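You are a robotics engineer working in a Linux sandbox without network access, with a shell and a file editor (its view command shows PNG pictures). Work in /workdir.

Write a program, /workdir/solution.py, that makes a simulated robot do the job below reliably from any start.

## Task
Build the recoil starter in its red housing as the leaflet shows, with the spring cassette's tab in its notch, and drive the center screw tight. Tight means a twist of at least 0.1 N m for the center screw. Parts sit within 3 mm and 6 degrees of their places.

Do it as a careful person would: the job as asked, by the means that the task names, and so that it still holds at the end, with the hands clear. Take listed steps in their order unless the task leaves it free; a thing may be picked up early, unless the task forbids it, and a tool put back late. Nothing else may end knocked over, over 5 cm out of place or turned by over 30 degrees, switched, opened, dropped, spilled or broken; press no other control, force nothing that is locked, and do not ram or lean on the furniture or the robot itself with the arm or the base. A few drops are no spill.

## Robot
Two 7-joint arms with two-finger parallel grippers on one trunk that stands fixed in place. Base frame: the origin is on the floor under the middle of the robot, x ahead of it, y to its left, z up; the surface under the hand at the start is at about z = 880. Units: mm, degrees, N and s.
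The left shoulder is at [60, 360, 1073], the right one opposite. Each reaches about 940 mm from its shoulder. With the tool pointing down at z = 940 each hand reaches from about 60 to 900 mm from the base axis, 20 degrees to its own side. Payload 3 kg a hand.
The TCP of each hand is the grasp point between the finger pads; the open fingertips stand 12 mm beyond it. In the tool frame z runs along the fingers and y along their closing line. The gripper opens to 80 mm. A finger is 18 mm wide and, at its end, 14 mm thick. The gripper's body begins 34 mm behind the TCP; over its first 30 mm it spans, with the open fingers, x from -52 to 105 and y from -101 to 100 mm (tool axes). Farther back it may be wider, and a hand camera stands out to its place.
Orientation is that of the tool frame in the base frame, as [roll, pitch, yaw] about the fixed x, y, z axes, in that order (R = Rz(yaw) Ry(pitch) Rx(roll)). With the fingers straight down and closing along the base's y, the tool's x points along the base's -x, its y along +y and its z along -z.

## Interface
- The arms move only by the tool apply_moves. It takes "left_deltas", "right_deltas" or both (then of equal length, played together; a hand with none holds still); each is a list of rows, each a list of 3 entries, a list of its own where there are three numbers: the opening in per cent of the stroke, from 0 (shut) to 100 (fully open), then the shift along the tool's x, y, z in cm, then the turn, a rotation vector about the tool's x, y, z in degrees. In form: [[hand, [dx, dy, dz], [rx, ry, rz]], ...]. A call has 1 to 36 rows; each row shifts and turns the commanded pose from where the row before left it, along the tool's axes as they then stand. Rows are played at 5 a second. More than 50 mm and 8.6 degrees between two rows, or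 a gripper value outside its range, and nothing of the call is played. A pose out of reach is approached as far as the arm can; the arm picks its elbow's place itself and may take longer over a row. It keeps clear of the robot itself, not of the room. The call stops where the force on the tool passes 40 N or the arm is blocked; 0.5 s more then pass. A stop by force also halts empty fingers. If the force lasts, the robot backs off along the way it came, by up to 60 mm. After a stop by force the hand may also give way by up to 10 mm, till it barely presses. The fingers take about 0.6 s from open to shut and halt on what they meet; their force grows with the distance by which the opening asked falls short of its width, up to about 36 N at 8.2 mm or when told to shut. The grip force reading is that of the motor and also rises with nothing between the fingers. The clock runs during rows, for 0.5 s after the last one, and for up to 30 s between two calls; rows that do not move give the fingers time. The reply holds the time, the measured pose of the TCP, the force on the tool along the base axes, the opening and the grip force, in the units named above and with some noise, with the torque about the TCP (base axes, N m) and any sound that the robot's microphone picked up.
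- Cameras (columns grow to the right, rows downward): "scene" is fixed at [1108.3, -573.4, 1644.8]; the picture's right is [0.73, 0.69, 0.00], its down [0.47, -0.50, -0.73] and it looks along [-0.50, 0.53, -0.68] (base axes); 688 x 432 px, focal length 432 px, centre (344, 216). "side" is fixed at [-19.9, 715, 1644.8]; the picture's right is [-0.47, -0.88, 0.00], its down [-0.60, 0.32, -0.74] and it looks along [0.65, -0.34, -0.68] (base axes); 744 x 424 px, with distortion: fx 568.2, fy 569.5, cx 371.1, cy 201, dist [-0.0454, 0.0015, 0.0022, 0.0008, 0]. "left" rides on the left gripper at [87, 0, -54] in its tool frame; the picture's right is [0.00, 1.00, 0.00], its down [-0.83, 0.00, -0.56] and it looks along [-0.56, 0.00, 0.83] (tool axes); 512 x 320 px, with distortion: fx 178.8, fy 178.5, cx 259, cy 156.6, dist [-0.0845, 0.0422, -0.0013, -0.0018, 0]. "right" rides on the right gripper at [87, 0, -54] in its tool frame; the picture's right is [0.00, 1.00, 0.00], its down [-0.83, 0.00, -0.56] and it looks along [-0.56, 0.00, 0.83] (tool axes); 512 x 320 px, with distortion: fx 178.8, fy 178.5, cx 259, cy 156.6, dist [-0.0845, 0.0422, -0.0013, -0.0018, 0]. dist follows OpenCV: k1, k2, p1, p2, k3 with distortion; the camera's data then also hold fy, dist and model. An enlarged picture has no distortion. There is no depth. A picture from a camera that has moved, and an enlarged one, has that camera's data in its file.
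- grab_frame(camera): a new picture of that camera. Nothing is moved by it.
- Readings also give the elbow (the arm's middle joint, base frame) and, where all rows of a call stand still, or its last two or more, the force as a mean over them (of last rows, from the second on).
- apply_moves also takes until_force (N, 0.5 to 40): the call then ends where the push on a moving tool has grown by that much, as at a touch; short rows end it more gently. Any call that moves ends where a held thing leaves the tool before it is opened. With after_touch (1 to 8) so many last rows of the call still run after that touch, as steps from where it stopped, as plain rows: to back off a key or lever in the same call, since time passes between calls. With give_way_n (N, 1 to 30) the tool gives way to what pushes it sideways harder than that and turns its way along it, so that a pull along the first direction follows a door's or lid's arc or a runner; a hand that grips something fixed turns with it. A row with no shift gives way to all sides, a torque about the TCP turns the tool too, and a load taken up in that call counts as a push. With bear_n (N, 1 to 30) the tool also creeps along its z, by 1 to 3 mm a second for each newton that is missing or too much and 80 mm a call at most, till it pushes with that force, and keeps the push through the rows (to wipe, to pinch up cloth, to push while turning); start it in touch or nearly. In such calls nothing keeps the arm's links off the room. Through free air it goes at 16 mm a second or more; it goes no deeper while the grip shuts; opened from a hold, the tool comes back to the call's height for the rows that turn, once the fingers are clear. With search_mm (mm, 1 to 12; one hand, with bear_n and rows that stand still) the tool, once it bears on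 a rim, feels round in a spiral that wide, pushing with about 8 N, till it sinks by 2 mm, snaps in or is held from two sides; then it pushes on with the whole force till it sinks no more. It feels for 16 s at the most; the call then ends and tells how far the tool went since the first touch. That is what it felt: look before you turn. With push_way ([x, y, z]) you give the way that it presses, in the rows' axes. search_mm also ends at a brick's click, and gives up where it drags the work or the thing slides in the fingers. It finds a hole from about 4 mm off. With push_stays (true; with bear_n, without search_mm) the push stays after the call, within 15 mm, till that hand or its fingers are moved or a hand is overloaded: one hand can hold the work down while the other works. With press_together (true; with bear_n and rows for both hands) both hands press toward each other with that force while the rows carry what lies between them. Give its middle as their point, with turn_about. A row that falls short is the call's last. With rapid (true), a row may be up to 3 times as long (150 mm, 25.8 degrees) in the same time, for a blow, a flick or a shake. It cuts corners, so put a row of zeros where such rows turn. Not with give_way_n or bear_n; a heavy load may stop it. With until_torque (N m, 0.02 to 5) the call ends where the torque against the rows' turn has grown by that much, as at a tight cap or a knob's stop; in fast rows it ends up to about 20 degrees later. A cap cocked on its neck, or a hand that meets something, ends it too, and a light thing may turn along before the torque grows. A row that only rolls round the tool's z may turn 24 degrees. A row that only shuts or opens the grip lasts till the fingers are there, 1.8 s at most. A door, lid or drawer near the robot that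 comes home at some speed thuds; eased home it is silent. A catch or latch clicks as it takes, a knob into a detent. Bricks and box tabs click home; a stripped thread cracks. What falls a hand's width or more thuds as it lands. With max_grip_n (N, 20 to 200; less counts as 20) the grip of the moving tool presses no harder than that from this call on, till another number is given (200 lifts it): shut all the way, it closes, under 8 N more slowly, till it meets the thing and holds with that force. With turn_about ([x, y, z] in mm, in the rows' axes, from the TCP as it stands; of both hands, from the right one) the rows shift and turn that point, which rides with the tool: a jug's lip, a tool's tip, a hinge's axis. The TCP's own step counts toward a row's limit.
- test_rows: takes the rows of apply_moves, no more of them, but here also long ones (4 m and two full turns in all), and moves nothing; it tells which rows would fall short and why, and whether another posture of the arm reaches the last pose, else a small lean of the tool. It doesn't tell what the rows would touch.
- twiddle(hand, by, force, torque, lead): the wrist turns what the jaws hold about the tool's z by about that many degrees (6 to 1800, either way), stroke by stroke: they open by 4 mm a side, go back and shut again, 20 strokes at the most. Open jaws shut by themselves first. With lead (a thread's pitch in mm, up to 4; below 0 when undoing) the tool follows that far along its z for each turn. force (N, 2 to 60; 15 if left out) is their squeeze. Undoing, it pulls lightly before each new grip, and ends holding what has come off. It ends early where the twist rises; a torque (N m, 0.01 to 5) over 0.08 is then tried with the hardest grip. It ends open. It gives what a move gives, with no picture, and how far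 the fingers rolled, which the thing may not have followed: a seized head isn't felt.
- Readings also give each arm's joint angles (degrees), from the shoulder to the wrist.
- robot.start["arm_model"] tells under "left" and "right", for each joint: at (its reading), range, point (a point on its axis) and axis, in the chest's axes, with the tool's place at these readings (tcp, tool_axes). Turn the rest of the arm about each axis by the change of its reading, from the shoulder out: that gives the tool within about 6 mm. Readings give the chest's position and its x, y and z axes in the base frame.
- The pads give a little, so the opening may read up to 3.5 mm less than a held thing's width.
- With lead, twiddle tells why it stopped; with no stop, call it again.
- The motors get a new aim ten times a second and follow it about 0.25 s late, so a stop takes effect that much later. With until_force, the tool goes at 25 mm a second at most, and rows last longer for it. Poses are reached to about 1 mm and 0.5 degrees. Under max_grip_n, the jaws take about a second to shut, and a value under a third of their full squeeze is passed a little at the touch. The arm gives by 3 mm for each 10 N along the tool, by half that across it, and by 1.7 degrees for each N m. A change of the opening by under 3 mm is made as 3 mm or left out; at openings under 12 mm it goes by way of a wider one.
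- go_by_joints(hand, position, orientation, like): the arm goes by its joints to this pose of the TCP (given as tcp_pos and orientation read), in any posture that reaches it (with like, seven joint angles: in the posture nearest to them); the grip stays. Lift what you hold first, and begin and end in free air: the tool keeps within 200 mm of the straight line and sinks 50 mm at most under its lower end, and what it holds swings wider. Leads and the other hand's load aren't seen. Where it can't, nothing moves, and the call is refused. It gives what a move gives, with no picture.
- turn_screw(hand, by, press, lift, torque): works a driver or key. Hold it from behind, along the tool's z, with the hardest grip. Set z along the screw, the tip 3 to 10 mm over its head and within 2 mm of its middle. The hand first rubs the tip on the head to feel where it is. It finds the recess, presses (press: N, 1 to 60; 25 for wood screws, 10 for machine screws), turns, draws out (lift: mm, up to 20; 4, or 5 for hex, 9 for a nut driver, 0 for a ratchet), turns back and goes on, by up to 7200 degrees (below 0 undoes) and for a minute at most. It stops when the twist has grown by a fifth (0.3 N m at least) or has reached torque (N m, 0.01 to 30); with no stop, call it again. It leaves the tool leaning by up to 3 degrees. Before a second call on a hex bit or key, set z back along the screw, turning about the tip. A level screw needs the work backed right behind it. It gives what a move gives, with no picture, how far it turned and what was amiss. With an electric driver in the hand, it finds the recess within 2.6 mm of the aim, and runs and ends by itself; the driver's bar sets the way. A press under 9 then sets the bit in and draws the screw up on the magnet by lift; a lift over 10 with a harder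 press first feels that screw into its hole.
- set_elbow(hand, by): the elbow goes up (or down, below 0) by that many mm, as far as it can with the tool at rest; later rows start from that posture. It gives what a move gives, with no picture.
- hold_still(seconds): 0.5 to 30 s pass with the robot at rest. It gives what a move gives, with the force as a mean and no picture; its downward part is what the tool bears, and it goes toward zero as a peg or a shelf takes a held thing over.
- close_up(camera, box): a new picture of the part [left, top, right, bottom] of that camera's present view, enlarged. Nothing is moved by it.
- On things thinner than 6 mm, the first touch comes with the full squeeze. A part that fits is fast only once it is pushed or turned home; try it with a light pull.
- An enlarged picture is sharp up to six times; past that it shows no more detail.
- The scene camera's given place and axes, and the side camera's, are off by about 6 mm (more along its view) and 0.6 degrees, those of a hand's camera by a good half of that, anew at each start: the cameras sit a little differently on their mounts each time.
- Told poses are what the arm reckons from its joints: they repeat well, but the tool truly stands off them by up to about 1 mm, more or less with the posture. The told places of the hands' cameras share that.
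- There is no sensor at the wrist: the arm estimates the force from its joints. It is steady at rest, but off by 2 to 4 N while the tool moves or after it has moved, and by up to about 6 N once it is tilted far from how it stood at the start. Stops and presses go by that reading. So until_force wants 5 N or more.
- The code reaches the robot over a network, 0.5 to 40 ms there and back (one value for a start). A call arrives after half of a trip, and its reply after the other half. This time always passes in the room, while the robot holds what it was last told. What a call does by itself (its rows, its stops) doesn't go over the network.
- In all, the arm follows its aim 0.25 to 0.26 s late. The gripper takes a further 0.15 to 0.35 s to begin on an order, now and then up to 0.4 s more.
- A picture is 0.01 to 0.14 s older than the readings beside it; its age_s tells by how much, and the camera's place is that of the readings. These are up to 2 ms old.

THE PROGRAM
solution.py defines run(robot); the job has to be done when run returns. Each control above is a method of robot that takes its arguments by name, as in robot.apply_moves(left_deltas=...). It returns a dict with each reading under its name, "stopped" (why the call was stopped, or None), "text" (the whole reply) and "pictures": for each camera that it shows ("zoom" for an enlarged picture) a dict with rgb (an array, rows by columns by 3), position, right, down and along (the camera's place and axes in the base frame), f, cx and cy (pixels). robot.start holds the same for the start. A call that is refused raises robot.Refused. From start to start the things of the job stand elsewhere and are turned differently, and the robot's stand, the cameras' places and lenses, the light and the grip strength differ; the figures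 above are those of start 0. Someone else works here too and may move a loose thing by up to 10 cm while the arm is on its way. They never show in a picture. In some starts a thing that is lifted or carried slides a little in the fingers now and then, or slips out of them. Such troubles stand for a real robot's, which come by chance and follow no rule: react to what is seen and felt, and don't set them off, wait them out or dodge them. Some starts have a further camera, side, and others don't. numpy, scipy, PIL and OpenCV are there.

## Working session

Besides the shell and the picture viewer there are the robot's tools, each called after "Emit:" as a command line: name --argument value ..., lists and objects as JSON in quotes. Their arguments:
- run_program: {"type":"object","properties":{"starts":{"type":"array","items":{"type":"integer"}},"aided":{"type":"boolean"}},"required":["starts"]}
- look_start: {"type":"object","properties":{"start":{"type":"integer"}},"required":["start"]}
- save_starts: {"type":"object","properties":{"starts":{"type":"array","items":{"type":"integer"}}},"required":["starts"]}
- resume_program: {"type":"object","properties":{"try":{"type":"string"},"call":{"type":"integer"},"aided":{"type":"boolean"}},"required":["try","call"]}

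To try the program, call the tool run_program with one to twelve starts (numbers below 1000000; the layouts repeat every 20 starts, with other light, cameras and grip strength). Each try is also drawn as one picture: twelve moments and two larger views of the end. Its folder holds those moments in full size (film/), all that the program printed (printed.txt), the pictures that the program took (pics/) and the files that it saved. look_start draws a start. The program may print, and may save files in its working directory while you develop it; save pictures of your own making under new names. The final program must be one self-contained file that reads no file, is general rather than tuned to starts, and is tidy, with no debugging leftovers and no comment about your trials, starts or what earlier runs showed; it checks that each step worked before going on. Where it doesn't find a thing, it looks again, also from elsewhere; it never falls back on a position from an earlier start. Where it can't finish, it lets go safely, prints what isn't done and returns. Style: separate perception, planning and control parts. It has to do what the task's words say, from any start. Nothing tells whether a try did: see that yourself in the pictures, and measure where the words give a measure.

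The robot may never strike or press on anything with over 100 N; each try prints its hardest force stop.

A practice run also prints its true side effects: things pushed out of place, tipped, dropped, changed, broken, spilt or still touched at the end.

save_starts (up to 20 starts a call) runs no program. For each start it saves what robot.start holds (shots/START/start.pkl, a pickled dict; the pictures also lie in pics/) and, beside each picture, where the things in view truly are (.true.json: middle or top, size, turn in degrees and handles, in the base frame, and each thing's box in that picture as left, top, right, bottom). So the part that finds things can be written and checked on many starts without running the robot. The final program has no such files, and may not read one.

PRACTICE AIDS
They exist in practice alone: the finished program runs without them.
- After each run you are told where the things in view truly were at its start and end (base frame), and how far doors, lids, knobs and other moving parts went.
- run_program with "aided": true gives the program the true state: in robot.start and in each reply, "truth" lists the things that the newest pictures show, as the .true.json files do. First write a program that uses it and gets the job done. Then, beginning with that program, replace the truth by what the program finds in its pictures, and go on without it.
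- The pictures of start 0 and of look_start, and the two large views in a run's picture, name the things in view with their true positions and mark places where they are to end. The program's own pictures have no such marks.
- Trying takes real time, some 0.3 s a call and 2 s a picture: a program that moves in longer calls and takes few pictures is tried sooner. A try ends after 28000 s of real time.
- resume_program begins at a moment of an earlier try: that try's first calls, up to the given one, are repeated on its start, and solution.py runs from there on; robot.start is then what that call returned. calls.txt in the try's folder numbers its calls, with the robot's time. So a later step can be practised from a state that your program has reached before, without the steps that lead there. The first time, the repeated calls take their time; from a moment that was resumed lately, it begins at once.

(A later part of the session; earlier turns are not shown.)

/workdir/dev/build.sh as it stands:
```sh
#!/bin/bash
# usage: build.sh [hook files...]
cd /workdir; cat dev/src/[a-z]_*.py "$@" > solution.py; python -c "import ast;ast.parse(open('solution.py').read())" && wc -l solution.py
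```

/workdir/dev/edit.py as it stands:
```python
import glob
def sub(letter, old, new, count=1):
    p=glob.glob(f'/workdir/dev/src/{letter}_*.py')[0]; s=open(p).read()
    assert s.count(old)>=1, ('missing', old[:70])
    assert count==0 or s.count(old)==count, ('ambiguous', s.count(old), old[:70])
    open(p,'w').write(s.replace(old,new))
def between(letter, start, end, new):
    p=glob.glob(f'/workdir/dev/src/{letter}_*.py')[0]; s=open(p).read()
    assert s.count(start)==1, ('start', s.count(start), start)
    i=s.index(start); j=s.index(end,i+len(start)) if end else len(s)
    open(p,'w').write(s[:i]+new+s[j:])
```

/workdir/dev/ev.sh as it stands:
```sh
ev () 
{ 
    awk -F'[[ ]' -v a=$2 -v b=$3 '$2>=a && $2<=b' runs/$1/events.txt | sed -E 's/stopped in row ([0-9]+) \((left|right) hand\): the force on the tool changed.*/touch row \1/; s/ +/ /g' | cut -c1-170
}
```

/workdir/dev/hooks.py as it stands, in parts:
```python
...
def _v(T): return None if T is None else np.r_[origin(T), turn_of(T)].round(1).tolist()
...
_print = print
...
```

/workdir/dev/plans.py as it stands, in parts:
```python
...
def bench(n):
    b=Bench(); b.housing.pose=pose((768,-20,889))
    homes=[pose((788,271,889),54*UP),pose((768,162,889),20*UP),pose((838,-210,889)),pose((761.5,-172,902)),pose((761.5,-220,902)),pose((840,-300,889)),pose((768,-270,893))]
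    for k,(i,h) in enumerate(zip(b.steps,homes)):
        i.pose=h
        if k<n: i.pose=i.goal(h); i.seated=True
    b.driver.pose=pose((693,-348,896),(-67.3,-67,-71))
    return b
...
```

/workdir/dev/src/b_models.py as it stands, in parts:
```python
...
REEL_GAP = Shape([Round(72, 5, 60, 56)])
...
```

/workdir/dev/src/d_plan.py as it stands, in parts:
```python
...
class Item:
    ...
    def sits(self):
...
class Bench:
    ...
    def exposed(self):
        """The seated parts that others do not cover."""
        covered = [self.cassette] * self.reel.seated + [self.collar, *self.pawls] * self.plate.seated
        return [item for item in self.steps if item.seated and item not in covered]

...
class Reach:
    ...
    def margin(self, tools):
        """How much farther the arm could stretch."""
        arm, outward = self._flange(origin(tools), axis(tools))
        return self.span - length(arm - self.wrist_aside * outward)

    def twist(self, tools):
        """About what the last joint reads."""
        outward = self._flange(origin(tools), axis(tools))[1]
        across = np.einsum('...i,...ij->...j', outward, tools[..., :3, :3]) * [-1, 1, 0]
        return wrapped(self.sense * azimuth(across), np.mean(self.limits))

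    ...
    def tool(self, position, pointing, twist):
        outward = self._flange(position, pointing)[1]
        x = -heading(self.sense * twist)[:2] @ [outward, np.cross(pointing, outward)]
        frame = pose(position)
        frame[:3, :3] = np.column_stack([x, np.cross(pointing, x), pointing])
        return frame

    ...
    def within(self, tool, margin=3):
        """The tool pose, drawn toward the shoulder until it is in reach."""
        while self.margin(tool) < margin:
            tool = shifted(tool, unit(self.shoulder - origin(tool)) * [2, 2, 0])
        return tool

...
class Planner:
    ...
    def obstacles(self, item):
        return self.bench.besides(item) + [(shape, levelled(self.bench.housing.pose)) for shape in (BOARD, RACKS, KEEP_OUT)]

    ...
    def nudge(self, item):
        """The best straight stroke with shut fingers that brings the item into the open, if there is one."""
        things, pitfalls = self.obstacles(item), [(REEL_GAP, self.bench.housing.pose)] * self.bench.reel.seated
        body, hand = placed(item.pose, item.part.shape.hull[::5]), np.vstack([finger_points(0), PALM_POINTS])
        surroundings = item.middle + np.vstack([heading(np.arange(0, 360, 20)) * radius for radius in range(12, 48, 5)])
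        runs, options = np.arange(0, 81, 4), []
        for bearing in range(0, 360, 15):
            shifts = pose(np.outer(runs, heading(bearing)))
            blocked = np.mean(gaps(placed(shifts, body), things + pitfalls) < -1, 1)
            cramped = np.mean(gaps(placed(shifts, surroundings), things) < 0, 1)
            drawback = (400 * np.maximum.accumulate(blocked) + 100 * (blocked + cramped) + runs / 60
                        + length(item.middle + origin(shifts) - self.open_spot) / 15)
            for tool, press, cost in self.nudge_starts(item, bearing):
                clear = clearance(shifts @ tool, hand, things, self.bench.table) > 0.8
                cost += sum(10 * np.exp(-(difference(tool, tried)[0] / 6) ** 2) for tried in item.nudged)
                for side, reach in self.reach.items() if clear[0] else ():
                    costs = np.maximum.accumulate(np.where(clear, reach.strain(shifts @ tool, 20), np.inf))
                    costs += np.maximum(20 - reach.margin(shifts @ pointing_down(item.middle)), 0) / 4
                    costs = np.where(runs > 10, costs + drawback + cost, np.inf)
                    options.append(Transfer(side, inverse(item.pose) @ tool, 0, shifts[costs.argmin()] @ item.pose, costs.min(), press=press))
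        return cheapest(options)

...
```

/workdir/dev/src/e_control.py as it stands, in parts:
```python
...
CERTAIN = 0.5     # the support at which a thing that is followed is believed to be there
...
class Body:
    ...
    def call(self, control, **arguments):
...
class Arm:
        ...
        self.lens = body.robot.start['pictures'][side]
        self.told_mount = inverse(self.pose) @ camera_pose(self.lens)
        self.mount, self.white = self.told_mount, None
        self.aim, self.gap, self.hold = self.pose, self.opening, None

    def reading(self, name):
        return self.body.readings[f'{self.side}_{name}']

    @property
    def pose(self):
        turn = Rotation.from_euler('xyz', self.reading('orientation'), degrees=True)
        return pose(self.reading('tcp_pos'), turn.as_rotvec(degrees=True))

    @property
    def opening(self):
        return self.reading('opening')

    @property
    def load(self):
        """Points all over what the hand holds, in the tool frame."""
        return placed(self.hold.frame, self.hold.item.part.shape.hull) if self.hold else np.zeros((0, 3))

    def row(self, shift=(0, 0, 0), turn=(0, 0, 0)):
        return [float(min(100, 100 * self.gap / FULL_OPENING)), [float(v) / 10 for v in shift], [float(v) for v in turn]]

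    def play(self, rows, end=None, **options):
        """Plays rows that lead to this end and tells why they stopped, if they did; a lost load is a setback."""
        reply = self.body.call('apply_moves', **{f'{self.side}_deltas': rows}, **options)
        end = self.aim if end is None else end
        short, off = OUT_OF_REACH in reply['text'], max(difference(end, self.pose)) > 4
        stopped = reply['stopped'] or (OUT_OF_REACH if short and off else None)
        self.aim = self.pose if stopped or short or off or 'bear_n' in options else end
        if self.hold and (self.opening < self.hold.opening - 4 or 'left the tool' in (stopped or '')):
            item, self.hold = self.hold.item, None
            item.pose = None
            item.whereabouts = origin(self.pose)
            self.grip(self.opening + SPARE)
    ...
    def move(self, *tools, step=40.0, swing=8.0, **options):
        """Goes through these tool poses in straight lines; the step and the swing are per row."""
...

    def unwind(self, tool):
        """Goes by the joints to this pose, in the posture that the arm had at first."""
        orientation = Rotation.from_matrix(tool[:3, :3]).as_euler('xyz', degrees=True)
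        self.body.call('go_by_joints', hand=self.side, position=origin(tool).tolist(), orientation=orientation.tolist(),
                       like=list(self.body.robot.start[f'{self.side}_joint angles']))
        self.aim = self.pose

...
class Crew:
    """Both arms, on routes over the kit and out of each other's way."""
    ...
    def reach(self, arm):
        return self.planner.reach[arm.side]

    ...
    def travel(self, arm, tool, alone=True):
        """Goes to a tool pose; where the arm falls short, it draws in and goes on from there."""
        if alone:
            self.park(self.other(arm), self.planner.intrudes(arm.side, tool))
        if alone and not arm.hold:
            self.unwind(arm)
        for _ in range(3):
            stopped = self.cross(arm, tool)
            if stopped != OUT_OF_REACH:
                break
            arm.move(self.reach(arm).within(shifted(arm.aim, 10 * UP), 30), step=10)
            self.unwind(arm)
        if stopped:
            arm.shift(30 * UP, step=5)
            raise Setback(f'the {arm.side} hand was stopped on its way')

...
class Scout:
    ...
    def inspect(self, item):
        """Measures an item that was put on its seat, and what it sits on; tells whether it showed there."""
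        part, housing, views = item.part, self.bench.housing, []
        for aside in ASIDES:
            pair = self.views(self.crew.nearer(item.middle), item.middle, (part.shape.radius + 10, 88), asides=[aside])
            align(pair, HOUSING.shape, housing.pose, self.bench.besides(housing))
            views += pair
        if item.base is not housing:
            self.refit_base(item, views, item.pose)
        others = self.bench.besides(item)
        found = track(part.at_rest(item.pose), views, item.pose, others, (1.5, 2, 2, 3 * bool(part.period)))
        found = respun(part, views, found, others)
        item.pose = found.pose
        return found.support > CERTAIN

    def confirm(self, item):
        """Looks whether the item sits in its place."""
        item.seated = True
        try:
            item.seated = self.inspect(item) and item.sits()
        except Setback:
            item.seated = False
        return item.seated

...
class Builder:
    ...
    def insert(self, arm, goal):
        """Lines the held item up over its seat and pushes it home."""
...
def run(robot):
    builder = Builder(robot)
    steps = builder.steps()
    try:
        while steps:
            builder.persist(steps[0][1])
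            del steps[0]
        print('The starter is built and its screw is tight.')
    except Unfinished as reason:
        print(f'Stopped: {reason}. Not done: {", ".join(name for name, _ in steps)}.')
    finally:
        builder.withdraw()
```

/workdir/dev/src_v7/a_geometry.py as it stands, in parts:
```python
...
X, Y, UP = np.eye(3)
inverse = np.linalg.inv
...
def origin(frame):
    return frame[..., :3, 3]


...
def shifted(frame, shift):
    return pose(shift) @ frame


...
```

```bash
cd /workdir; ls runs/051_start121 | head; sed -n 908,916p runs/051_start121/calls.txt | cut -c1-400; cat dev/resume.py; cat dev/mkdrop.sh
```

```text
calls.txt
events.txt
film
film.png
log.pkl
pics
printed.txt
solution.py
908 2023.5 s apply_moves
909 2024.4 s apply_moves
910 2024.4 s close_up
911 2025.7 s apply_moves
912 2026.5 s apply_moves
913 2027.3 s apply_moves
914 2028.5 s apply_moves
915 2028.5 s close_up
916 2029.5 s apply_moves

def _shim(robot):
    robot.start.setdefault('arm_model', {'left': {'at': [18.69, -1.62, 4.9, 103.55, 0.19, 78.13, 23.4], 'range': [[-164.0, 164.0], [-99.0, 99.0], [-164.0, 164.0], [6.0, 174.0], [-164.0, 164.0], [-33.0, 179.0], [-209.0, 119.0]], 'point': [[60.0, 360.0, 0.0], [60.0, 360.0, 0.0], [51.5, 362.9, 315.9], [127.1, 329.9, 318.2], [487.1, 172.7, 319.5], [487.1, 172.7, 319.5], [567.6, 137.5, 212.4]], 'axis': [[0.0, 0.0, -1.0], [0.3204, 0.9473, 0.0], [0.0268, -0.0091, -0.9996], [0.4001, 0.9165, 0.0024], [-0.8969, 0.391, 0.2068], [0.3995, 0.9167, -0.0008], [0.0013, 0.0003, 1.0]], 'slides': [False, False, False, False, False, False, False], 'tcp': [567.4, 137.5, 112.4], 'tool_axes': [[-1.0, 0.0024, 0.0013], [0.0024, 1.0, -0.0003], [-0.0013, -0.0003, -1.0]]}, 'right': {'at': [1.8, -25.22, 4.46, 129.06, 1.95, 76.1, 5.28], 'range': [[-164.0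, 164.0], [-99.0, 99.0], [-164.0, 164.0], [6.0, 174.0], [-164.0, 164.0], [-33.0, 179.0], [-209.0, 119.0]], 'point': [[60.0, -360.0, 0.0], [60.0, -360.0, 0.0], [-74.6, -364.2, 285.9], [-0.4, -355.5, 320.9], [390.2, -316.0, 308.7], [390.2, -316.0, 308.7], [477.8, -307.7, 201.7]], 'axis': [[0.0, 0.0, 1.0], [-0.0314, 0.9995, 0.0], [-0.4259, -0.0134, 0.9047], [-0.1016, 0.9943, -0.0331], [0.9665, 0.0908, -0.2402], [-0.0935, 0.9956, 0.0], [0.0, 0.0, -1.0]], 'slides': [False, False, False, False, False, False, False], 'tcp': [477.8, -307.8, 101.7], 'tool_axes': [[-1.0, -0.0015, 0.0], [-0.0015, 1.0, 0.0], [0.0, 0.0, -1.0]]}})
    robot.start.setdefault('pictures', {})
    for c in ('left', 'right', 'scene'):
        if c not in robot.start['pictures']: robot.start['pictures'][c] = robot.grab_frame(camera=c)['pictures'][c]
_hooked = run
def run(robot):
    _shim(robot); _hooked(robot)
#!/bin/bash
# usage: mkdrop.sh "{'rope reel':3}" reel
cd /workdir; sed "s/{DROPS}/$1/; s/{LAST}/'$2'/" dev/drops.py > /tmp/x.py; dev/build.sh dev/hooks.py /tmp/x.py
```

```bash
cd /workdir; cat > /tmp/x.py <<'EOF'

def _run(robot):
    crew = Crew(robot); arm = crew.arms['right']; reach = crew.reach(arm)
    def st(tag):
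        _print(tag, _v(arm.pose), np.round(arm.reading('joint angles')), 'margin', reach.margin(arm.pose).round(1), 'twist', reach.twist(arm.pose).round(), arm.reading('elbow'))
    st('start')
    _print('span', reach.span, reach.wrist_back, reach.wrist_aside, reach.shoulder)
    for d in ([0,0,10],[-20,0,0],[-20,0,10], [-50,-50,0], [-30,-30,0]):
        ch = inverse(arm.pose) @ shifted(arm.pose, d)
        r = robot.test_rows(right_deltas=[arm.row(origin(ch))])
        _print(d, r['text'][:400])
    t = reach.within(shifted(arm.aim, 10 * UP), 30)
    _print('within', _v(t))
    r = arm.move(t, step=10); st(r)
    _print(crew.body.readings['text'][:600])
EOF
dev/build.sh dev/hooks.py /tmp/x.py dev/resume.py
```

```text
2453 solution.py
```

Emit:
resume_program --try "051_start121" --call 912 --aided true

```text
start 121: the program ran to its end; ended at 2027 s after 9 calls; force stops 0; side effects: none; picture: runs/052_start121/film.png
truly, at the start (base frame, mm): spring cassette middle [785.0, 268.0, 894.0], turned -35.0 degrees; rope reel middle [768.0, 162.0, 902.0], turned -70.0 degrees; starter pawl middle [772.0, -172.0, 902.0], turned -90.0 degrees; starter pawl middle [772.0, -220.0, 902.0], turned -90.0 degrees; friction collar middle [838.0, -210.0, 894.0], turned -90.0 degrees; friction plate middle [840.0, -300.0, 894.0], turned -90.0 degrees; center screw middle [768.0, -270.0, 902.0], turned -90.0 degrees; starter housing middle [777.0, -1.0, 915.0], turned -90.0 degrees; starter job board middle [768.0, -20.0, 903.0], turned -90.0 degrees; cross screwdriver middle [694.0, -248.0, 904.0], turned -90.0 degrees; starter leaflet middle [717.0, 588.0, 1013.0], turned -71.0 degrees; tire inflator pressure dial middle [922.0, 5.0, 940.0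], turned to 0.0 degrees (shut 0.0, open 120.0)
truly, at the end (base frame, mm): spring cassette middle [764.0, -20.0, 899.0], turned -90.0 degrees; rope reel middle [769.0, -20.0, 917.0], turned -91.0 degrees; starter pawl middle [825.0, 10.0, 902.0], turned 27.0 degrees; starter pawl middle [772.0, -220.0, 902.0], turned -90.0 degrees; friction collar middle [768.0, -20.0, 932.0], turned 177.0 degrees; friction plate middle [840.0, -300.0, 894.0], turned -90.0 degrees; center screw middle [768.0, -270.0, 902.0], turned -90.0 degrees; starter housing middle [777.0, -1.0, 915.0], turned -90.0 degrees; starter job board middle [768.0, -20.0, 903.0], turned -90.0 degrees; tire inflator pressure dial middle [922.0, 5.0, 940.0], turned to 0.0 degrees (shut 0.0, open 120.0); tire inflator start button middle [929.0, -50.0, 928.0], slid to -0.0 (shut 0.0, open 4.0); tire inflator middle [988.0, -50.0, 961.0], turned -90.0 degrees; cross screwdriver middle [694.0, -248.0, 904.0], turned -90.0 degrees; tire inflator air chuck middle [990.0, -130.0, 1022.0], turned -90.0 degrees; tire inflator hose middle [991.0, -254.0, 942.0]; starter leaflet middle [717.0, 588.0, 1013.0], turned -71.0 degrees
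truly, parts that move: tire inflator pressure dial turns from 0 (shut) to 120 (open) degrees: 0 at the start, 0 to 0 on the way, 0 at the end; measuring drawer slides from 0 (shut) to 352 (open) mm: 0 at the start, 0 to 0 on the way, 0 at the end; spanners drawer slides from 0 (shut) to 352 (open) mm: 0 at the start, 0 to 0 on the way, 0 at the end; tire inflator start button slides from 0 (shut) to 4 (open) mm: -0 at the start, -0 to -0 on the way, -0 at the end; locks drawer slides from 0 (shut) to 352 (open) mm: 0 at the start, 0 to 0 on the way, 0 at the end
start [758.6, -19.8, 1021.1, 66.6, -166.9, 0.4] [ 26.  74.   2.   6.  -2. 100. -17.] margin 11.6 twist -18.0 [351.9, -215.1, 1080.9]
span 719.2980225747053 206.98505 88.04150852809425 [  59.9 -360.1 1072.9]
[0, 0, 10] every row is in reach
[-20, 0, 0] right hand would fall short: row 1 (row 1: joint 4 at its end (1 is at the shoulder); short by 19.0 mm and 0.0 degrees; another posture of the arm reaches the last pose)
[-20, 0, 10] right hand would fall short: row 1 (row 1: joint 4 at its end (1 is at the shoulder); short by 20.0 mm and 0.0 degrees; another posture of the arm reaches the last pose)
[-50, -50, 0] right hand would fall short: row 1 (row 1: joint 4 at its end (1 is at the shoulder); short by 70.0 mm and 0.0 degrees; another posture of the arm reaches the last pose)
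[-30, -30, 0] right hand would fall short: row 1 (row 1: joint 4 at its end (1 is at the shoulder); short by 42.0 mm and 0.0 degrees; another posture of the arm reaches the last pose)
within [738.9, -29.4, 1031.1, 66.6, -166.9, 0.4]
out of reach [758.0, -19.3, 1022.5, 66.7, -166.8, 0.4] [ 26.  74.   2.   6.  -2. 100. -17.] margin 11.6 twist -18.0 [351.9, -215.1, 1080.9]
time_s: 2027.3
left_tcp_pos: [530.2, 309.7, 1089.9]
left_orientation: [179.6, 0.3, 179.7]
left_force: [-2.8, -1.9, -2.5]
left_moment: [0.1, -0.12, 0.12]
left_opening: 64.6
left_finger_force: 0.1
left_joint angles: [9.6, -13.8, -3.1, 131.1, -1.3, 62.4, 6.8]
left_elbow: [65.0, 364.0, 1400.0]
right_tcp_pos: [758.0, -19.3, 1022.5]
right_orientation: [-179.9, -0.4, -136.4]
right_force: [0.8, -1.1, 0.0]
right_moment: [0.01, 0.05, -0.17]
right_opening: 0.0
right_finger_force: 4.6
right_joint angles: [26.0, 73.9, 1.9, 6.0, -2.1, 100.5, -17.4]
right_elbow: [351.9, -215.1, 1080.9]
right hand out of reac
```

```bash
cd /workdir; grep -c "joint 4 at its end" runs/*/events.txt 2>/dev/null | grep -v ":0" | tail -40
cat > /tmp/x.py <<'EOF'

def _run(robot):
    crew = Crew(robot); arm = crew.arms['right']; reach = crew.reach(arm)
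    def st(tag):
        _print(tag, _v(arm.pose), np.round(arm.reading('joint angles')), 'margin', reach.margin(arm.pose).round(1), 'twist', reach.twist(arm.pose).round(), arm.reading('elbow'))
    st('start')
    t = reach.within(shifted(arm.aim, 10 * UP), 30)
    like = list(arm.reading('joint angles')); like[3] = 60
    orientation = Rotation.from_matrix(t[:3, :3]).as_euler('xyz', degrees=True)
    r = crew.body.call('go_by_joints', hand='right', position=origin(t).tolist(), orientation=orientation.tolist(), like=like)
    st('after'); _print(r['text'][-500:])
EOF
dev/build.sh dev/hooks.py /tmp/x.py dev/resume.py
```

```text
runs/027_start100/events.txt:9
runs/051_start121/events.txt:33
runs/052_start121/events.txt:1
2449 solution.py
```

Emit:
resume_program --try "051_start121" --call 912 --aided true

```text
start 121: the program ran to its end; ended at 2029 s after 4 calls; force stops 0; side effects: none; picture: runs/053_start121/film.png
truly, at the start (base frame, mm): spring cassette middle [785.0, 268.0, 894.0], turned -35.0 degrees; rope reel middle [768.0, 162.0, 902.0], turned -70.0 degrees; starter pawl middle [772.0, -172.0, 902.0], turned -90.0 degrees; starter pawl middle [772.0, -220.0, 902.0], turned -90.0 degrees; friction collar middle [838.0, -210.0, 894.0], turned -90.0 degrees; friction plate middle [840.0, -300.0, 894.0], turned -90.0 degrees; center screw middle [768.0, -270.0, 902.0], turned -90.0 degrees; starter housing middle [777.0, -1.0, 915.0], turned -90.0 degrees; starter job board middle [768.0, -20.0, 903.0], turned -90.0 degrees; cross screwdriver middle [694.0, -248.0, 904.0], turned -90.0 degrees; starter leaflet middle [717.0, 588.0, 1013.0], turned -71.0 degrees; tire inflator pressure dial middle [922.0, 5.0, 940.0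], turned to 0.0 degrees (shut 0.0, open 120.0)
truly, at the end (base frame, mm): rope reel middle [769.0, -20.0, 917.0], turned -91.0 degrees; starter pawl middle [772.0, -220.0, 902.0], turned -90.0 degrees; friction collar middle [768.0, -20.0, 932.0], turned 177.0 degrees; friction plate middle [840.0, -300.0, 894.0], turned -90.0 degrees; center screw middle [768.0, -270.0, 902.0], turned -90.0 degrees; starter housing middle [777.0, -1.0, 915.0], turned -90.0 degrees; starter job board middle [768.0, -20.0, 903.0], turned -90.0 degrees; tire inflator pressure dial middle [922.0, 5.0, 940.0], turned to 0.0 degrees (shut 0.0, open 120.0); tire inflator start button middle [929.0, -50.0, 928.0], slid to -0.0 (shut 0.0, open 4.0); cross screwdriver middle [694.0, -248.0, 904.0], turned -90.0 degrees; tire inflator middle [988.0, -50.0, 961.0], turned -90.0 degrees; tire inflator air chuck middle [990.0, -130.0, 1022.0], turned -90.0 degrees; tire inflator hose middle [991.0, -254.0, 942.0]; starter leaflet middle [717.0, 588.0, 1013.0], turned -71.0 degrees; tire inflator cord middle [1117.0, -38.0, 935.0]; locks drawer middle [579.0, 0.0, 670.0], slid to 0.0 (shut 0.0, open 352.0)
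truly, parts that move: tire inflator pressure dial turns from 0 (shut) to 120 (open) degrees: 0 at the start, 0 to 0 on the way, 0 at the end; tire inflator start button slides from 0 (shut) to 4 (open) mm: -0 at the start, -0 to -0 on the way, -0 at the end; locks drawer slides from 0 (shut) to 352 (open) mm: 0 at the start, 0 to 0 on the way, 0 at the end
start [758.6, -19.8, 1021.1, 66.6, -166.9, 0.4] [ 26.  74.   2.   6.  -2. 100. -17.] margin 11.6 twist -18.0 [351.9, -215.1, 1080.9]
after [739.5, -30.4, 1031.3, 66.7, -166.7, 0.4] [  9.  46.  29.  60. -21.  79.  -9.] margin 30.1 twist -18.0 [328.0, -276.0, 1238.8]
ger_force: 0.2
left_joint angles: [9.6, -13.8, -3.1, 131.1, -1.3, 62.4, 6.8]
left_elbow: [65.0, 364.0, 1400.0]
right_tcp_pos: [739.5, -30.4, 1031.3]
right_orientation: [-179.9, -0.5, -136.4]
right_force: [-1.0, -1.9, -1.6]
right_moment: [0.12, -0.1, -0.15]
right_opening: 0.0
right_finger_force: 4.0
right_joint angles: [9.1, 46.3, 29.3, 59.7, -21.3, 79.1, -9.0]
right_elbow: [328.0, -276.0, 1238.8]
chest position: [-0.1, -0.1, 1072.9]
chest axes: [[1.0, 0.0, 0.0], [0.0, 1.0, 0.0], [0.0, 0.0, 1.0]]
```

```bash
cd /workdir; cat > /tmp/ed.py <<'EOF'
import sys; sys.path.insert(0,'/workdir/dev')
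from edit import *
between('e', '''    def unwind(self, tool):
        """Goes by the joints to this pose, in the posture''', '''    @property
    def torque(self):''', '''    @property
    def overstretched(self):
        """Whether the elbow has gone through straight, from where rows cannot draw the arm in."""
        return self.reading('joint angles')[3] < 15

    def go_by_joints(self, tool, posture):
        orientation = Rotation.from_matrix(tool[:3, :3]).as_euler('xyz', degrees=True)
        self.body.call('go_by_joints', hand=self.side, position=origin(tool).tolist(), orientation=orientation.tolist(), like=posture)
        self.aim = self.pose

    def unwind(self, tool):
        """Goes to this pose in the posture that the arm had at first."""
        self.go_by_joints(tool, list(self.body.robot.start[f'{self.side}_joint angles']))

    def draw_in(self, tool):
        """Goes to this pose, a little nearer to the shoulder, whichever way the elbow is bent."""
        if self.move(tool, step=10) and self.overstretched:
            posture = list(self.reading('joint angles'))
            self.go_by_joints(tool, [*posture[:3], 60, *posture[4:]])

''')
sub('e', "arm.move(self.reach(arm).within(shifted(arm.aim, 10 * UP), 30), step=10)", "arm.draw_in(self.reach(arm).within(shifted(arm.aim, 10 * UP), 30))")
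sub('e', "item.seated = self.inspect(item) and item.sits()", "item.seated = bool(self.inspect(item) and item.sits())")
sub('e', "return found.support > CERTAIN\n\n    def confirm", "return bool(found.support > CERTAIN)\n\n    def confirm")
sub('d', "covered = [self.cassette] * self.reel.seated + [self.collar, *self.pawls] * self.plate.seated",
 "covered = ([self.cassette] if self.reel.seated else []) + ([self.collar, *self.pawls] if self.plate.seated else [])")
sub('d', "things, pitfalls = self.obstacles(item), [(REEL_GAP, self.bench.housing.pose)] * self.bench.reel.seated",
 "things, pitfalls = self.obstacles(item), [(REEL_GAP, self.bench.housing.pose)] if self.bench.reel.seated else []")
sub('e', "item.seated = bool(self.inspect(item) and item.sits())", "item.seated = self.inspect(item) and item.sits()")
sub('e', "return bool(found.support > CERTAIN)\n\n    def confirm", "return found.support > CERTAIN\n\n    def confirm")
sub('e', "    except Unfinished as reason:\n", "    except Exception as reason:\n")
EOF
python /tmp/ed.py; grep -n "seated" dev/src/*.py | cut -c1-170; grep -n "\] \* \|\* \[" dev/src/*.py | cut -c1-170
```

```text
dev/src/b_models.py:239:    entry: float = 0     # how far it slides in its fit until it is seated
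dev/src/d_plan.py:29:    seated: bool = False
dev/src/d_plan.py:47:        """Its seated pose; of equivalent ones, the one nearest to the given pose.
dev/src/d_plan.py:79:        self.housing = Item(HOUSING, seated=True)
dev/src/d_plan.py:104:                    if item.seated and item.pose is not None), default=self.level + CLEAR_HEIGHT)
dev/src/d_plan.py:118:        """The seated parts that others do not cover."""
dev/src/d_plan.py:119:        covered = ([self.cassette] if self.reel.seated else []) + ([self.collar, *self.pawls] if self.plate.seated else [])
dev/src/d_plan.py:120:        return [item for item in self.steps if item.seated and item not in covered]
dev/src/d_plan.py:133:        if not self.reel.seated or item in self.layers[0] + self.layers[1]:
dev/src/d_plan.py:156:        """Takes a new pose of one seated thing; the others shift with it."""
dev/src/d_plan.py:159:            if other.seated:
dev/src/d_plan.py:453:        rise = max(APPROACH, item.seated * (item.part.entry + 10))
dev/src/d_plan.py:560:        things, pitfalls = self.obstacles(item), [(REEL_GAP, self.bench.housing.pose)] if self.bench.reel.seated else []
dev/src/e_control.py:367:        if item.seated and self.confirm(item):
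dev/src/e_control.py:416:        item.seated = True
dev/src/e_control.py:418:            item.seated = self.inspect(item) and item.sits()
dev/src/e_control.py:420:            item.seated = False
dev/src/e_control.py:421:        return item.seated
dev/src/e_control.py:560:        item.pose, item.seated, item.doubtful = None, False, False
dev/src/e_control.py:717:                self.shaken = any(item.home is not None and not item.seated for item in steps)
dev/src/e_control.py:721:                if not item.seated:
dev/src/e_control.py:725:            stuck.item.buried |= self.bench.reel.seated and self.bench.may_be_inside(stuck.item)
dev/src/e_control.py:730:        if not self.bench.screw.seated:
dev/src/e_control.py:743:            self.bench.screw.seated = self.scout.inspect(self.bench.screw)
dev/src/e_control.py:744:            if not self.bench.screw.seated:
dev/src/a_geometry.py:178:        self.normals = unit(sides[:, ::-1] * [1, -1])
dev/src/a_geometry.py:199:    return np.stack([points, np.cross(UP, outward), faces[0] * outward, faces[1] * UP + 0 * outward], 1)
dev/src/a_geometry.py:249:        facing = np.maximum(*(eyes @ edges[:, k].T - np.sum(edges[:, 0] * edges[:, k], 1) for k in (2, 3))) > 1
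dev/src/a_geometry.py:254:            heights = np.linspace(solid.low, solid.high, max(1, count // stride) + 2)[1:-1, None] * UP
dev/src/b_models.py:43:    return np.vstack([one, one * [1, -1, 1]])
dev/src/b_models.py:54:EARS = {angle: heading(angle)[:2] * 81.9 for angle in (0, 120, 240)}
dev/src/b_models.py:74:    pull = Prism((heading(60) * [[98], [113], [113], [98]] + heading(150) * [[-35], [-35], [35], [35]])[:, :2], 5, 32)
dev/src/b_models.py:79:        edges += [line(*(heading(angle + side) * [[41.96], [64.91]] + 5.45 * UP), 2) for side in (-3.24, 3.24)]
dev/src/c_vision.py:100:        across = pixels[:, None] + steps[:, None] * normals[:, None] - 0.5
dev/src/c_vision.py:101:        along = normals[:, None, ::-1] * [1, -1]
dev/src/c_vision.py:121:    agreement = np.maximum(edge[..., 0] * (dv * dv - du * du) - edge[..., 1] * 2 * du * dv, -0.1)
dev/src/c_vision.py:144:        blur = max(spread[0] * step * 0.8, 0.35)
dev/src/c_vision.py:163:    return points[keep], unit(view.pixels(world + 0.1 * tangents) - view.pixels(world))[keep, ::-1] * [1, -1]
dev/src/c_vision.py:208:    frames = pose(lattice(*[np.arange(-12, 13)] * 3)) @ FINGER_AXES
dev/src/c_vision.py:237:        leans = pose(turn=random.normal(size=(300, 3)) * [18, 18, 0])
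dev/src/c_vision.py:272:        on_twin = any(length(view.pixels(twin) - pixel) < 0.7 * part.mark[2] * view.scale(twin) for twin in twins)
dev/src/c_vision.py:346:    points = mark + lattice(*[np.arange(-20, 21, 2.5)] * 3)
dev/src/c_vision.py:357:    for shape, frames, tilt in postures(part, tidy) + [(part.shape, shifted(frame, -mark)[None], 12)] * (not tidy):
dev/src/c_vision.py:386:    return climb(RIM, pose(lattice(*[np.arange(-120, 121, 6)] * 2, (0,))) @ frame, [view], (5, 5, 0, 0, 0, 6), red)[0]
dev/src/d_plan.py:197:        across = np.einsum('...i,...ij->...j', outward, tools[..., :3, :3]) * [-1, 1, 0]
dev/src/d_plan.py:215:        own_side = origin(tools)[..., 1] * self.side > -CROSSING
dev/src/d_plan.py:221:            tool = shifted(tool, unit(self.shoulder - origin(tool)) * [2, 2, 0])
dev/src/d_plan.py:254:    return unit(UP - closing[..., 2:] * closing)
dev/src/d_plan.py:312:    leans = pose(turn=[lean for lean in lattice(*[range(-45, 46, 15)] * 2, (0,)) if length(lean) < 48])
dev/src/d_plan.py:418:        return bool(np.min(placed(tool, PALM_POINTS)[:, 1] * self.reach[side].side) < -200)
dev/src/d_plan.py:485:        frames = pose(self.open_spot * [1, 1, 0], np.outer(np.arange(0, 360, 10), Y)) @ pose(turn=across)
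dev/src/e_control.py:156:            self.play([self.row()] * 3, **options)
dev/src/e_control.py:209:        centre = [self.lens['cx'], self.lens['cy']] + self.lens['f'] * flat * (1 + k1 * flat @ flat + k2 * (flat @ flat) ** 2)
dev/src/e_control.py:211:        half = size / 2 * np.clip(2 * radius * self.lens['f'] * np.hypot(1, flat[1]) / max(local[2], 20) / size[1], 1 / 6, 1)
dev/src/e_control.py:231:            openings += [self.opening] * len(sides)
dev/src/e_control.py:440:                 arm.view(item.base.middle * [1, 1, 0] + origin(item.goal(frame)) * UP, min(item.base.part.shape.radius + 5, 85))]
dev/src/e_control.py:776:            rows = [arm.row(turn=np.multiply(down, angle / 4))] * 4 + [arm.row()] * 2
```

```bash
cd /workdir; cat dev/drops.py; for r in 119 120; do echo == $r; grep -E "PRINT|DROPPED|TAKEN|INSERTED|Error" runs/051_start$r/events.txt | cut -c1-150 | tail -42; done
```

```text
DROP = {DROPS}
LAST = {LAST}
_HOME = {}
_RNG = []
def _drop(b, arm, goal):
    item, rng = arm.hold.item, _RNG[0]
    DROP[item.part.name] -= 1
    src = _HOME.setdefault(id(item), arm.hold.source)
    share = rng.uniform(0.2, 1.0)
    if item.part in (PAWL, SCREW) and 0.55 < share < 0.85: share -= 0.35
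    shape = item.part.shape
    end = goal @ inverse(arm.hold.frame)
    route = b.crew.reach(arm).route(arm.aim, end, b.bench.top + 10, placed(arm.hold.frame, shape.hull))
    tool = route[int(share * (len(route) - 2))]
    want = point_in(src, shape.middle) * (1 - share) + point_in(goal, shape.middle) * share + rng.normal(size=3) * 6
    tool = shifted(tool, (want - point_in(tool @ arm.hold.frame, shape.middle)) * [1, 1, 0])
    tool = shifted(tool, (b.bench.top + 12 - lowest(shape, tool @ arm.hold.frame)) * UP)
    b.crew.travel(arm, b.crew.reach(arm).within(tool))
    arm.release(arm.opening + 6)
    arm.shift(30 * UP)
    arm.gap = 0
    item.pose, item.whereabouts = None, origin(arm.pose)
    r = b.crew.body.call('close_up', camera='scene', box=[0, 0, 688, 432])
    note('DROPPED', item.part.name, [(t['centre'], t['yaw'], t['tilt']) for t in _STATE['truth'] if item.part.name.split()[-1] in t['name']])
    raise Setback('(dropped on purpose)')
def _patch(name):
    old = getattr(Builder, name)
    def new(b, arm, goal):
        if DROP.get(arm.hold.item.part.name): _drop(b, arm, goal)
        return old(b, arm, goal)
    setattr(Builder, name, new)
_patch('insert'); _patch('stand_on_screw')
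def _run(robot):
    b = Builder(robot)
    _RNG.append(np.random.default_rng(int(robot.start['pictures']['scene']['rgb'].sum()) % 100000))
    try:
        for name, step in b.steps():
            b.persist(step)
            note('DONE', name)
            if LAST in name: break
        print('built')
    except Unfinished as e:
        print('STOPPED', e)
    finally:
        b.withdraw()
== 119
[83 111s] PRINT Trying again: (dropped on purpose).
[110 162s] TAKEN spring cassette right [ 26.  62.   4.  43.  -0.  72. -45.] tilt 6.0
[121 180s] INSERTED spring cassette [-0.9 -1.   1. ] [-1.6, 0.1, 0.7]
[149 215s] TAKEN rope reel left [  8.  39.  10.  84. -10.  53.  27.] tilt 0.0
[154 220s] DROPPED rope reel [([772.0, 32.0, 942.0], -82.0, 14)]
[154 220s] PRINT Trying again: (dropped on purpose).
[190 270s] TAKEN rope reel left [11. 47. 17. 66. -0. 62. 31.] tilt 14.0
[203 288s] INSERTED rope reel [ 0.3 -0.2  0.6] [0.6, 1.8, -0.5]
[236 330s] TAKEN friction collar right [ 17.  60. -13.  48.  12.  73.   7.] tilt 0.0
[241 335s] DROPPED friction collar [([807.0, -130.0, 894.0], -68.0, 0)]
[241 335s] PRINT Trying again: (dropped on purpose).
[272 380s] TAKEN friction collar right [ 26.  56. -17.  56.  15.  70.  26.] tilt 0.0
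[280 394s] INSERTED friction collar [0.2 0.3 0. ] [-2.9, 0.9, 2.3]
[318 436s] TAKEN pawl right [ 38.  47. -33.  76.  26.  64. 102.] tilt 0.0
[323 441s] DROPPED pawl [([767.0, -112.0, 893.0], 5.0, 90), ([772.0, -220.0, 902.0], -90.0, 0)]
[323 441s] PRINT Trying again: (dropped on purpose).
[354 488s] PRINT Trying again: the pawl is no longer where it was.
[400 560s] TAKEN pawl right [ 16.  63.  -3.  41.   3.  79. -82.] tilt 90.0
[430 606s] TAKEN pawl left [ 19.  20.  19. 118. -12.  45.  51.] tilt 89.0
[456 646s] DROPPED pawl [([771.0, -115.0, 893.0], 167.0, 90), ([772.0, -220.0, 902.0], -90.0, 0)]
[456 646s] PRINT Trying again: (dropped on purpose).
[497 704s] TAKEN pawl right [ 48.  57. -47.  70.  41.  71. -89.] tilt 91.0
[527 760s] TAKEN pawl left [  12.   25.   26.  114.  -11.   43. -142.] tilt 90.0
[550 812s] PRINT Trying again: the pawl slipped out of the fingers.
[591 866s] TAKEN pawl left [  6.  51.  34.  64. -28.  71.  40.] tilt 180.0
[621 913s] INSERTED pawl [-0.1  0.  -0.6] [-2.8, -1.5, -0.2]
[664 960s] TAKEN pawl right [ 40.  48. -41.  80.  33.  64. -85.] tilt 0.0
[673 970s] INSERTED pawl [ 0.2 -0.1 -0.6] [-3.4, -1.3, 1.6]
[695 999s] TAKEN friction plate right [ 27.  64. -47.  54.  43.  76. -10.] tilt 0.0
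[700 1004s] DROPPED friction plate [([817.0, -202.0, 894.0], -90.0, 0)]
[700 1004s] PRINT Trying again: (dropped on purpose).
[749 1063s] TAKEN friction plate right [ 38.  62. -48.  59.  43.  75.  -4.] tilt 0.0
[758 1073s] INSERTED friction plate [ 0.1  0.5 -0.1] [-1.0, -2.2, 0.4]
[793 1112s] TAKEN center screw right [ 44.  51. -52.  83.  42.  67. -14.] tilt 0.0
[798 1117s] DROPPED center screw [([694.0, -248.0, 904.0], -90.0, 0)]
[798 1117s] PRINT Trying again: (dropped on purpose).
[838 1169s] TAKEN center screw right [ 47.  52. -52.  79.  41.  69.  -8.] tilt 0.0
[843 1174s] DROPPED center screw [([694.0, -248.0, 904.0], -90.0, 0)]
[843 1174s] PRINT Trying again: (dropped on purpose).
[987 1464s] TAKEN friction plate right [29. 54. -6. 50.  5. 76. 24.] tilt 0.0
[989 1467s] PRINT Trying again: the friction plate slipped out of the fingers.
TypeError: can't multiply sequence by non-int of type 'numpy.bool'
== 120
[994 1459s] TAKEN friction collar right [30. 55. -8. 51.  8. 74. 58.] tilt 0.0
[1031 1513s] TAKEN friction collar right [12. 59. -2. 48.  2. 72. 10.] tilt 0.0
[1042 1527s] INSERTED friction collar [ 0.2  0.4 -0.2] [0.0, 0.5, -0.8]
[1067 1562s] TAKEN pawl right [  7.  43.  10.  76.  -8.  62. -63.] tilt 0.0
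[1080 1576s] INSERTED pawl [ 0.4 -0.2  0.1] [-2.7, 0.2, 1.2]
[1110 1615s] TAKEN pawl right [ 24.  41. -18.  80.  13.  61. 103.] tilt 0.0
[1121 1634s] INSERTED pawl [ 0.1 -0.2 -0.3] [-0.9, 1.0, -1.1]
[1150 1678s] TAKEN friction plate right [ 5. 56. -0. 54.  0. 70.  4.] tilt 0.0
[1162 1691s] INSERTED friction plate [0.1 0.1 0.1] [-3.2, -2.6, 5.2]
[1186 1722s] TAKEN center screw right [ 8. 38. -1. 84.  0. 58.  7.] tilt 0.0
[1191 1727s] DROPPED center screw [([768.0, -179.0, 911.0], -90.0, 0), ([695.0, -248.0, 904.0], -90.0, 0)]
[1191 1727s] PRINT Trying again: (dropped on purpose).
[1228 1777s] TAKEN center screw right [14. 40.  0. 78. -1. 62. 15.] tilt 0.0
[1233 1782s] DROPPED center screw [([795.0, -82.0, 903.0], 101.0, 180), ([695.0, -248.0, 904.0], -90.0, 0)]
[1233 1782s] PRINT Trying again: (dropped on purpose).
[1450 2234s] PRINT Trying again: the center screw is nowhere to be seen.
[1487 2278s] TAKEN friction plate right [26. 54. -1. 50.  1. 76. 25.] tilt 0.0
[1516 2319s] TAKEN pawl right [ 19.  55.  13.  52.  -7.  70. -51.] tilt 1.0
[1551 2371s] TAKEN pawl right [ 17.  54.  13.  54. -10.  75. -53.] tilt 1.0
[1580 2405s] TAKEN friction collar right [25. 54.  1. 51. -1. 74. 26.] tilt 0.0
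[1610 2450s] TAKEN rope reel left [ 20.  59.  20.  48. -22.  72.  51.] tilt 0.0
[1753 2767s] PRINT Trying again: the fingers did not get a hold on the center screw.
[1868 2997s] TAKEN center screw right [ 43.  46. -28.  79.  18.  45. -91.] tilt 180.0
[1897 3041s] TAKEN rope reel left [ -7.  49.  32.  73. -30.  60.  34.] tilt 0.0
[1906 3057s] INSERTED rope reel [0.4 0.1 0.2] [-0.9, 0.7, -1.0]
[1933 3103s] TAKEN friction collar right [ 24.  63. -30.  47.  27.  76.   3.] tilt 0.0
[1945 3118s] INSERTED friction collar [-0.4  0.1  0.2] [-3.1, -1.5, -0.5]
[1975 3160s] TAKEN pawl right [ 46.  52. -46.  75.  38.  68.  96.] tilt 0.0
[1989 3182s] INSERTED pawl [-0.5  0.6 -0.3] [-2.6, 0.3, -2.7]
[2019 3223s] TAKEN pawl right [ 26.  42. -20.  80.  16.  61. -78.] tilt 0.0
[2029 3236s] INSERTED pawl [-0.9 -0.3  0. ] [-3.5, -0.6, -1.2]
[2055 3283s] TAKEN friction plate right [ 20.  59. -30.  54.  27.  73.  -5.] tilt 0.0
[2064 3294s] INSERTED friction plate [-0.4  0.2  0.2] [-0.4, -2.3, -1.9]
[2095 3348s] TAKEN center screw left [ -5.  28.  44. 114. -26.  48.  54.] tilt 180.0
[2133 3419s] INSERTED center screw [-0.3  0.2  0.2] [-3.4, 2.0, 1.7]
[2208 3673s] TAKEN screwdriver right [ 22.  39.   4.  85. -37.  78. -49.] tilt 88.0
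[2213 3678s] DROPPED screwdriver [([697.0, -173.0, 904.0], -84.0, 65)]
[2213 3678s] PRINT Trying again: (dropped on purpose).
[2236 3718s] TAKEN screwdriver right [24. 30. -9. 99.  8. 51. 86.] tilt 85.0
[2269 3774s] TAKEN screwdriver left [ 21.  12.  25. 133. -71.  35. -67.] tilt 86.0
[2349 3904s] TAKEN screwdriver right [ 26.  14.  14. 123.  -1.  48.  30.] tilt 84.0
[2369 3933s] PRINT built
```

```bash
cd /workdir; . dev/ev.sh; ev 051_start119 843 995 | grep -v settled | cut -c1-150 | head -70
```

```text
[843 1174s] DROPPED center screw [([694.0, -248.0, 904.0], -90.0, 0)]
[843 1174s] PRINT Trying again: (dropped on purpose).
[849 1179s] #177 track rim follow_board sup 0.96 [768.5, -20.0, 889.2, 0.0, -0.1, 0.0] d [ 0.3 0. -0.1 0. 0. -1.1] 0.2s
[852 1181s] #178 track housing align sup 0.96 [768.0, -19.5, 889.5, 0.0, -0.2, 0.0] d [-0.9 0.6 0.2 0.1 -0.1 0.2] 0.5s
[855 1183s] #179 track housing align sup 0.95 [768.8, -20.0, 889.3, 0.1, -0.1, 0.0] d [-0.1 0.1 0. 0.1 0. 0.2] 0.5s
[855 1183s] #180 track rope reel inspect sup 0.85 [769.1, -20.6, 904.6, -0.4, -0.7, 176.4] d [ 0. -0. 0. 0.1 -0. -0.1] 0.5s
[855 1183s] SITS rope reel False [-0.3, 0.2, 0.4, 0.0, -0.0, 51.3]
[858 1186s] #181 track housing align sup 0.94 [768.0, -19.9, 889.2, 0.1, -0.2, 0.1] d [-0.9 0.3 -0.1 0.1 -0.1 0.2] 0.6s
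[861 1188s] #182 track housing align sup 0.96 [768.9, -20.2, 889.4, 0.0, 0.0, -0.1] d [-0. -0.1 0.1 0.1 0.1 -0. ] 0.5s
[861 1188s] #183 track friction plate inspect sup 0.76 [768.6, -19.7, 937.5, 0.0, -0.5, 0.4] d [-0.2 -0. 0.1 -0.1 -0. -0. ] 0.4s
[861 1188s] SITS friction plate True [-0.2, 0.5, 0.2, 0.1, -0.3, -0.0]
[863 1192s] guess center screw 281 [([802.0, 2.0, 932.0], 80, 0.45), ([796.0, -48.0, 923.0], 75, 0.41), ([680.0, -254.0, 888.0], 80, 0.29)] 3.4s
[867 1198s] #184 identify center screw examine sup 0.07 [812.7, -0.5, 902.8, -54.7, -12.5, -145.5] d [ 10.7 -2.1 -29.1 -21. -40. 102. ] 3.3s
[871 1207s] #185 identify center screw examine sup 0.12 [803.7, -62.1, 922.6, 0.0, -0.0, -0.0] d [ 7.4 -13.7 -0.7 -75.9 -26.5 -67.6] 5.2s
[873 1214s] guess center screw 286 [([658.0, 140.0, 907.0], 55, 0.51), ([681.0, 208.0, 872.0], 0, 0.45), ([700.0, 2.0, 921.0], 68, 0.41)] 3.4s
[880 1232s] #186 identify center screw examine sup 0.25 [684.4, 162.8, 898.6, -0.2, -109.1, -0.1] d [ 26.1 23.3 -8.8 -3.1 -164. 3.8] 4.9s
[884 1241s] #187 identify center screw examine sup 0.15 [670.0, 215.7, 879.9, 85.6, -2.0, 155.6] d [ -11.2 7.2 7.7 -86.3 4.7 -157.1] 4.9s
[891 1262s] #188 identify center screw examine sup 0.13 [715.4, -13.5, 900.0, -0.0, -0.0, 0.0] d [ 15.8 -15.9 -21.1 55.9 -63.1 115.5] 4.9s
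[895 1270s] #189 identify center screw examine sup 0.10 [708.2, -75.5, 922.2, -51.8, -19.0, -131.5] d [ -1.2 5.4 -3.8 76.9 73.1 111.2] 5.1s
[899 1280s] #190 identify center screw examine sup 0.09 [769.4, -263.0, 894.5, 76.5, -0.1, 162.8] d [ 17.2 9.8 -14.8 112.8 5.3 110.5] 4.9s
[903 1289s] #191 identify center screw examine sup 0.07 [735.2, -175.8, 927.6, -67.0, -0.3, -166.5] d [-10.6 -2.6 13.6 -52.2 3.6 -55.9] 4.9s
[906 1300s] guess center screw 299 [([825.0, 44.0, 876.0], 0, 0.69), ([740.0, -47.0, 918.0], 68, 0.4), ([793.0, -21.0, 932.0], 51, 0.4)] 3.4s
[910 1306s] #192 identify center screw examine sup 0.37 [811.9, 46.8, 896.3, -0.0, 0.0, -0.0] d [-13.1 2.8 20.1 -0. 0. -12.7] 4.7s
[915 1319s] #193 identify center screw examine sup 0.03 [717.6, -110.7, 975.1, -85.8, -104.2, -41.0] d [ -22.3 -63.6 57.5 -88. -46.3 -108.5] 4.8s
[919 1327s] #194 identify center screw examine sup 0.16 [789.3, -28.9, 931.7, -47.9, -14.4, -139.7] d [ -3.9 -8.1 -0.6 -46.9 -19.9 -11.3] 4.7s
[924 1340s] #195 identify center screw examine sup 0.25 [751.9, 35.9, 924.5, 10.0, -79.9, 11.9] d [ 42.3 11.5 -5.6 28.8 101.5 -120. ] 4.5s
[929 1353s] #196 identify center screw examine sup 0.13 [764.9, -82.6, 944.0, -2.7, -80.3, -3.2] d [-31.7 -29.2 13.5 0. -0. -17.4] 4.4s
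[933 1361s] #197 identify center screw examine sup 0.19 [705.2, -46.7, 909.9, -73.3, -16.2, -139.0] d [-27.4 -14.8 -17.5 -34.2 -16.8 173.5] 4.4s
[935 1368s] guess center screw 312 [([709.0, -316.0, 897.0], 90, 0.53), ([677.0, -319.0, 920.0], 86, 0.5), ([709.0, -302.0, 907.0], 88, 0.49)] 3.4s
[939 1375s] #198 identify center screw examine sup 0.25 [701.3, -331.8, 880.5, -64.2, -60.8, -76.0] d [ -8.1 -15.6 -16.2 66.5 -57.2 -83.7] 4.9s
[943 1383s] #199 identify center screw examine sup 0.10 [685.7, -312.6, 879.0, 84.4, -2.0, 156.2] d [ 8.2 5.9 -40.6 159.5 -12.8 53.5] 4.8s
[947 1392s] #200 identify center screw examine sup 0.33 [678.8, -324.5, 891.3, 87.0, -1.1, 156.1] d [-30.3 -22.1 -15.6 -20. 130.7 65.6] 4.8s
[951 1400s] #201 identify center screw examine sup 0.27 [677.4, -256.5, 897.0, 82.5, -2.4, 156.7] d [ -0.8 30.1 -19.6 163.9 -10.9 58. ] 4.9s
[955 1409s] #202 identify center screw examine sup 0.18 [680.9, -259.1, 892.5, -83.1, -3.7, -154.5] d [-13.5 7.6 -17.1 19.9 -17.2 -86.9] 4.6s
[959 1417s] #203 identify center screw examine sup 0.27 [771.3, -132.0, 890.1, 10.1, -29.2, 37.3] d [ 10. 37.4 -24.8 59.3 -54.4 141.2] 4.5s
[961 1424s] guess center screw 325 [([673.0, -322.0, 900.0], 54, 0.51), ([756.0, -128.0, 890.0], 54, 0.5), ([683.0, -286.0, 887.0], 53, 0.48)] 2.4s
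[965 1430s] #204 identify center screw examine sup 0.24 [684.0, -329.9, 883.7, 77.9, -2.2, 159.0] d [ 10.7 -7.5 -16.1 139.7 -11.7 104.6] 4.5s
[969 1439s] #205 identify center screw examine sup 0.59 [770.4, -141.7, 892.1, -60.0, -63.4, -71.0] d [ 14.6 -13.8 2.1 84.5 92. 116.5] 4.5s
[972 1446s] #206 track housing align sup 0.91 [768.2, -19.9, 889.3, -0.0, -0.2, 0.0] d [-0.7 0.2 0.1 0. -0.1 0.1] 0.5s
[975 1448s] #207 track housing align sup 0.95 [768.6, -19.9, 889.1, -0.1, -0.1, -0.0] d [-0.3 0.2 -0.2 -0.1 0.1 0.1] 0.5s
[975 1448s] #208 track friction plate inspect sup 0.79 [768.8, -19.8, 937.4, 0.2, -0.4, 0.4] d [ 0.2 -0.1 -0.1 0.1 0.1 0. ] 0.5s
[975 1448s] SITS friction plate True [-0.0, 0.3, 0.1, 0.2, -0.3, -0.0]
[975 1448s] HOMING friction plate ('right', 25.8, [0.0, 0.0, 17.0, 0.0, 180.0, 0.0], 'cost', 2.7, 'goal', [840.5, -300.2, 889.3, -0.0, -0.2, 0.0], 'tw
[977 1452s] #209 track friction plate close_on sup 0.86 [768.6, -19.6, 937.5, -0.0, -0.2, 0.4] d [-0.2 0.3 0.1 -0.2 0.2 -0. ] 0.2s
[986 1463s] grip 25.4 18.9
[987 1464s] TAKEN friction plate right [29. 54. -6. 50. 5. 76. 24.] tilt 0.0
[988 1466s] ! apply_moves ['stopped in row 5 (right hand): the held thing left the tool; the commanded pose is now the measured one']
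[989 1467s] PRINT Trying again: the friction plate slipped out of the fingers.
[995 1473s] #210 track rim follow_board sup 0.87 [768.3, -20.2, 889.0, -0.0, -0.1, -0.0] d [ 0.1 -0. -0.2 0. 0. -0.7] 0.2s
```

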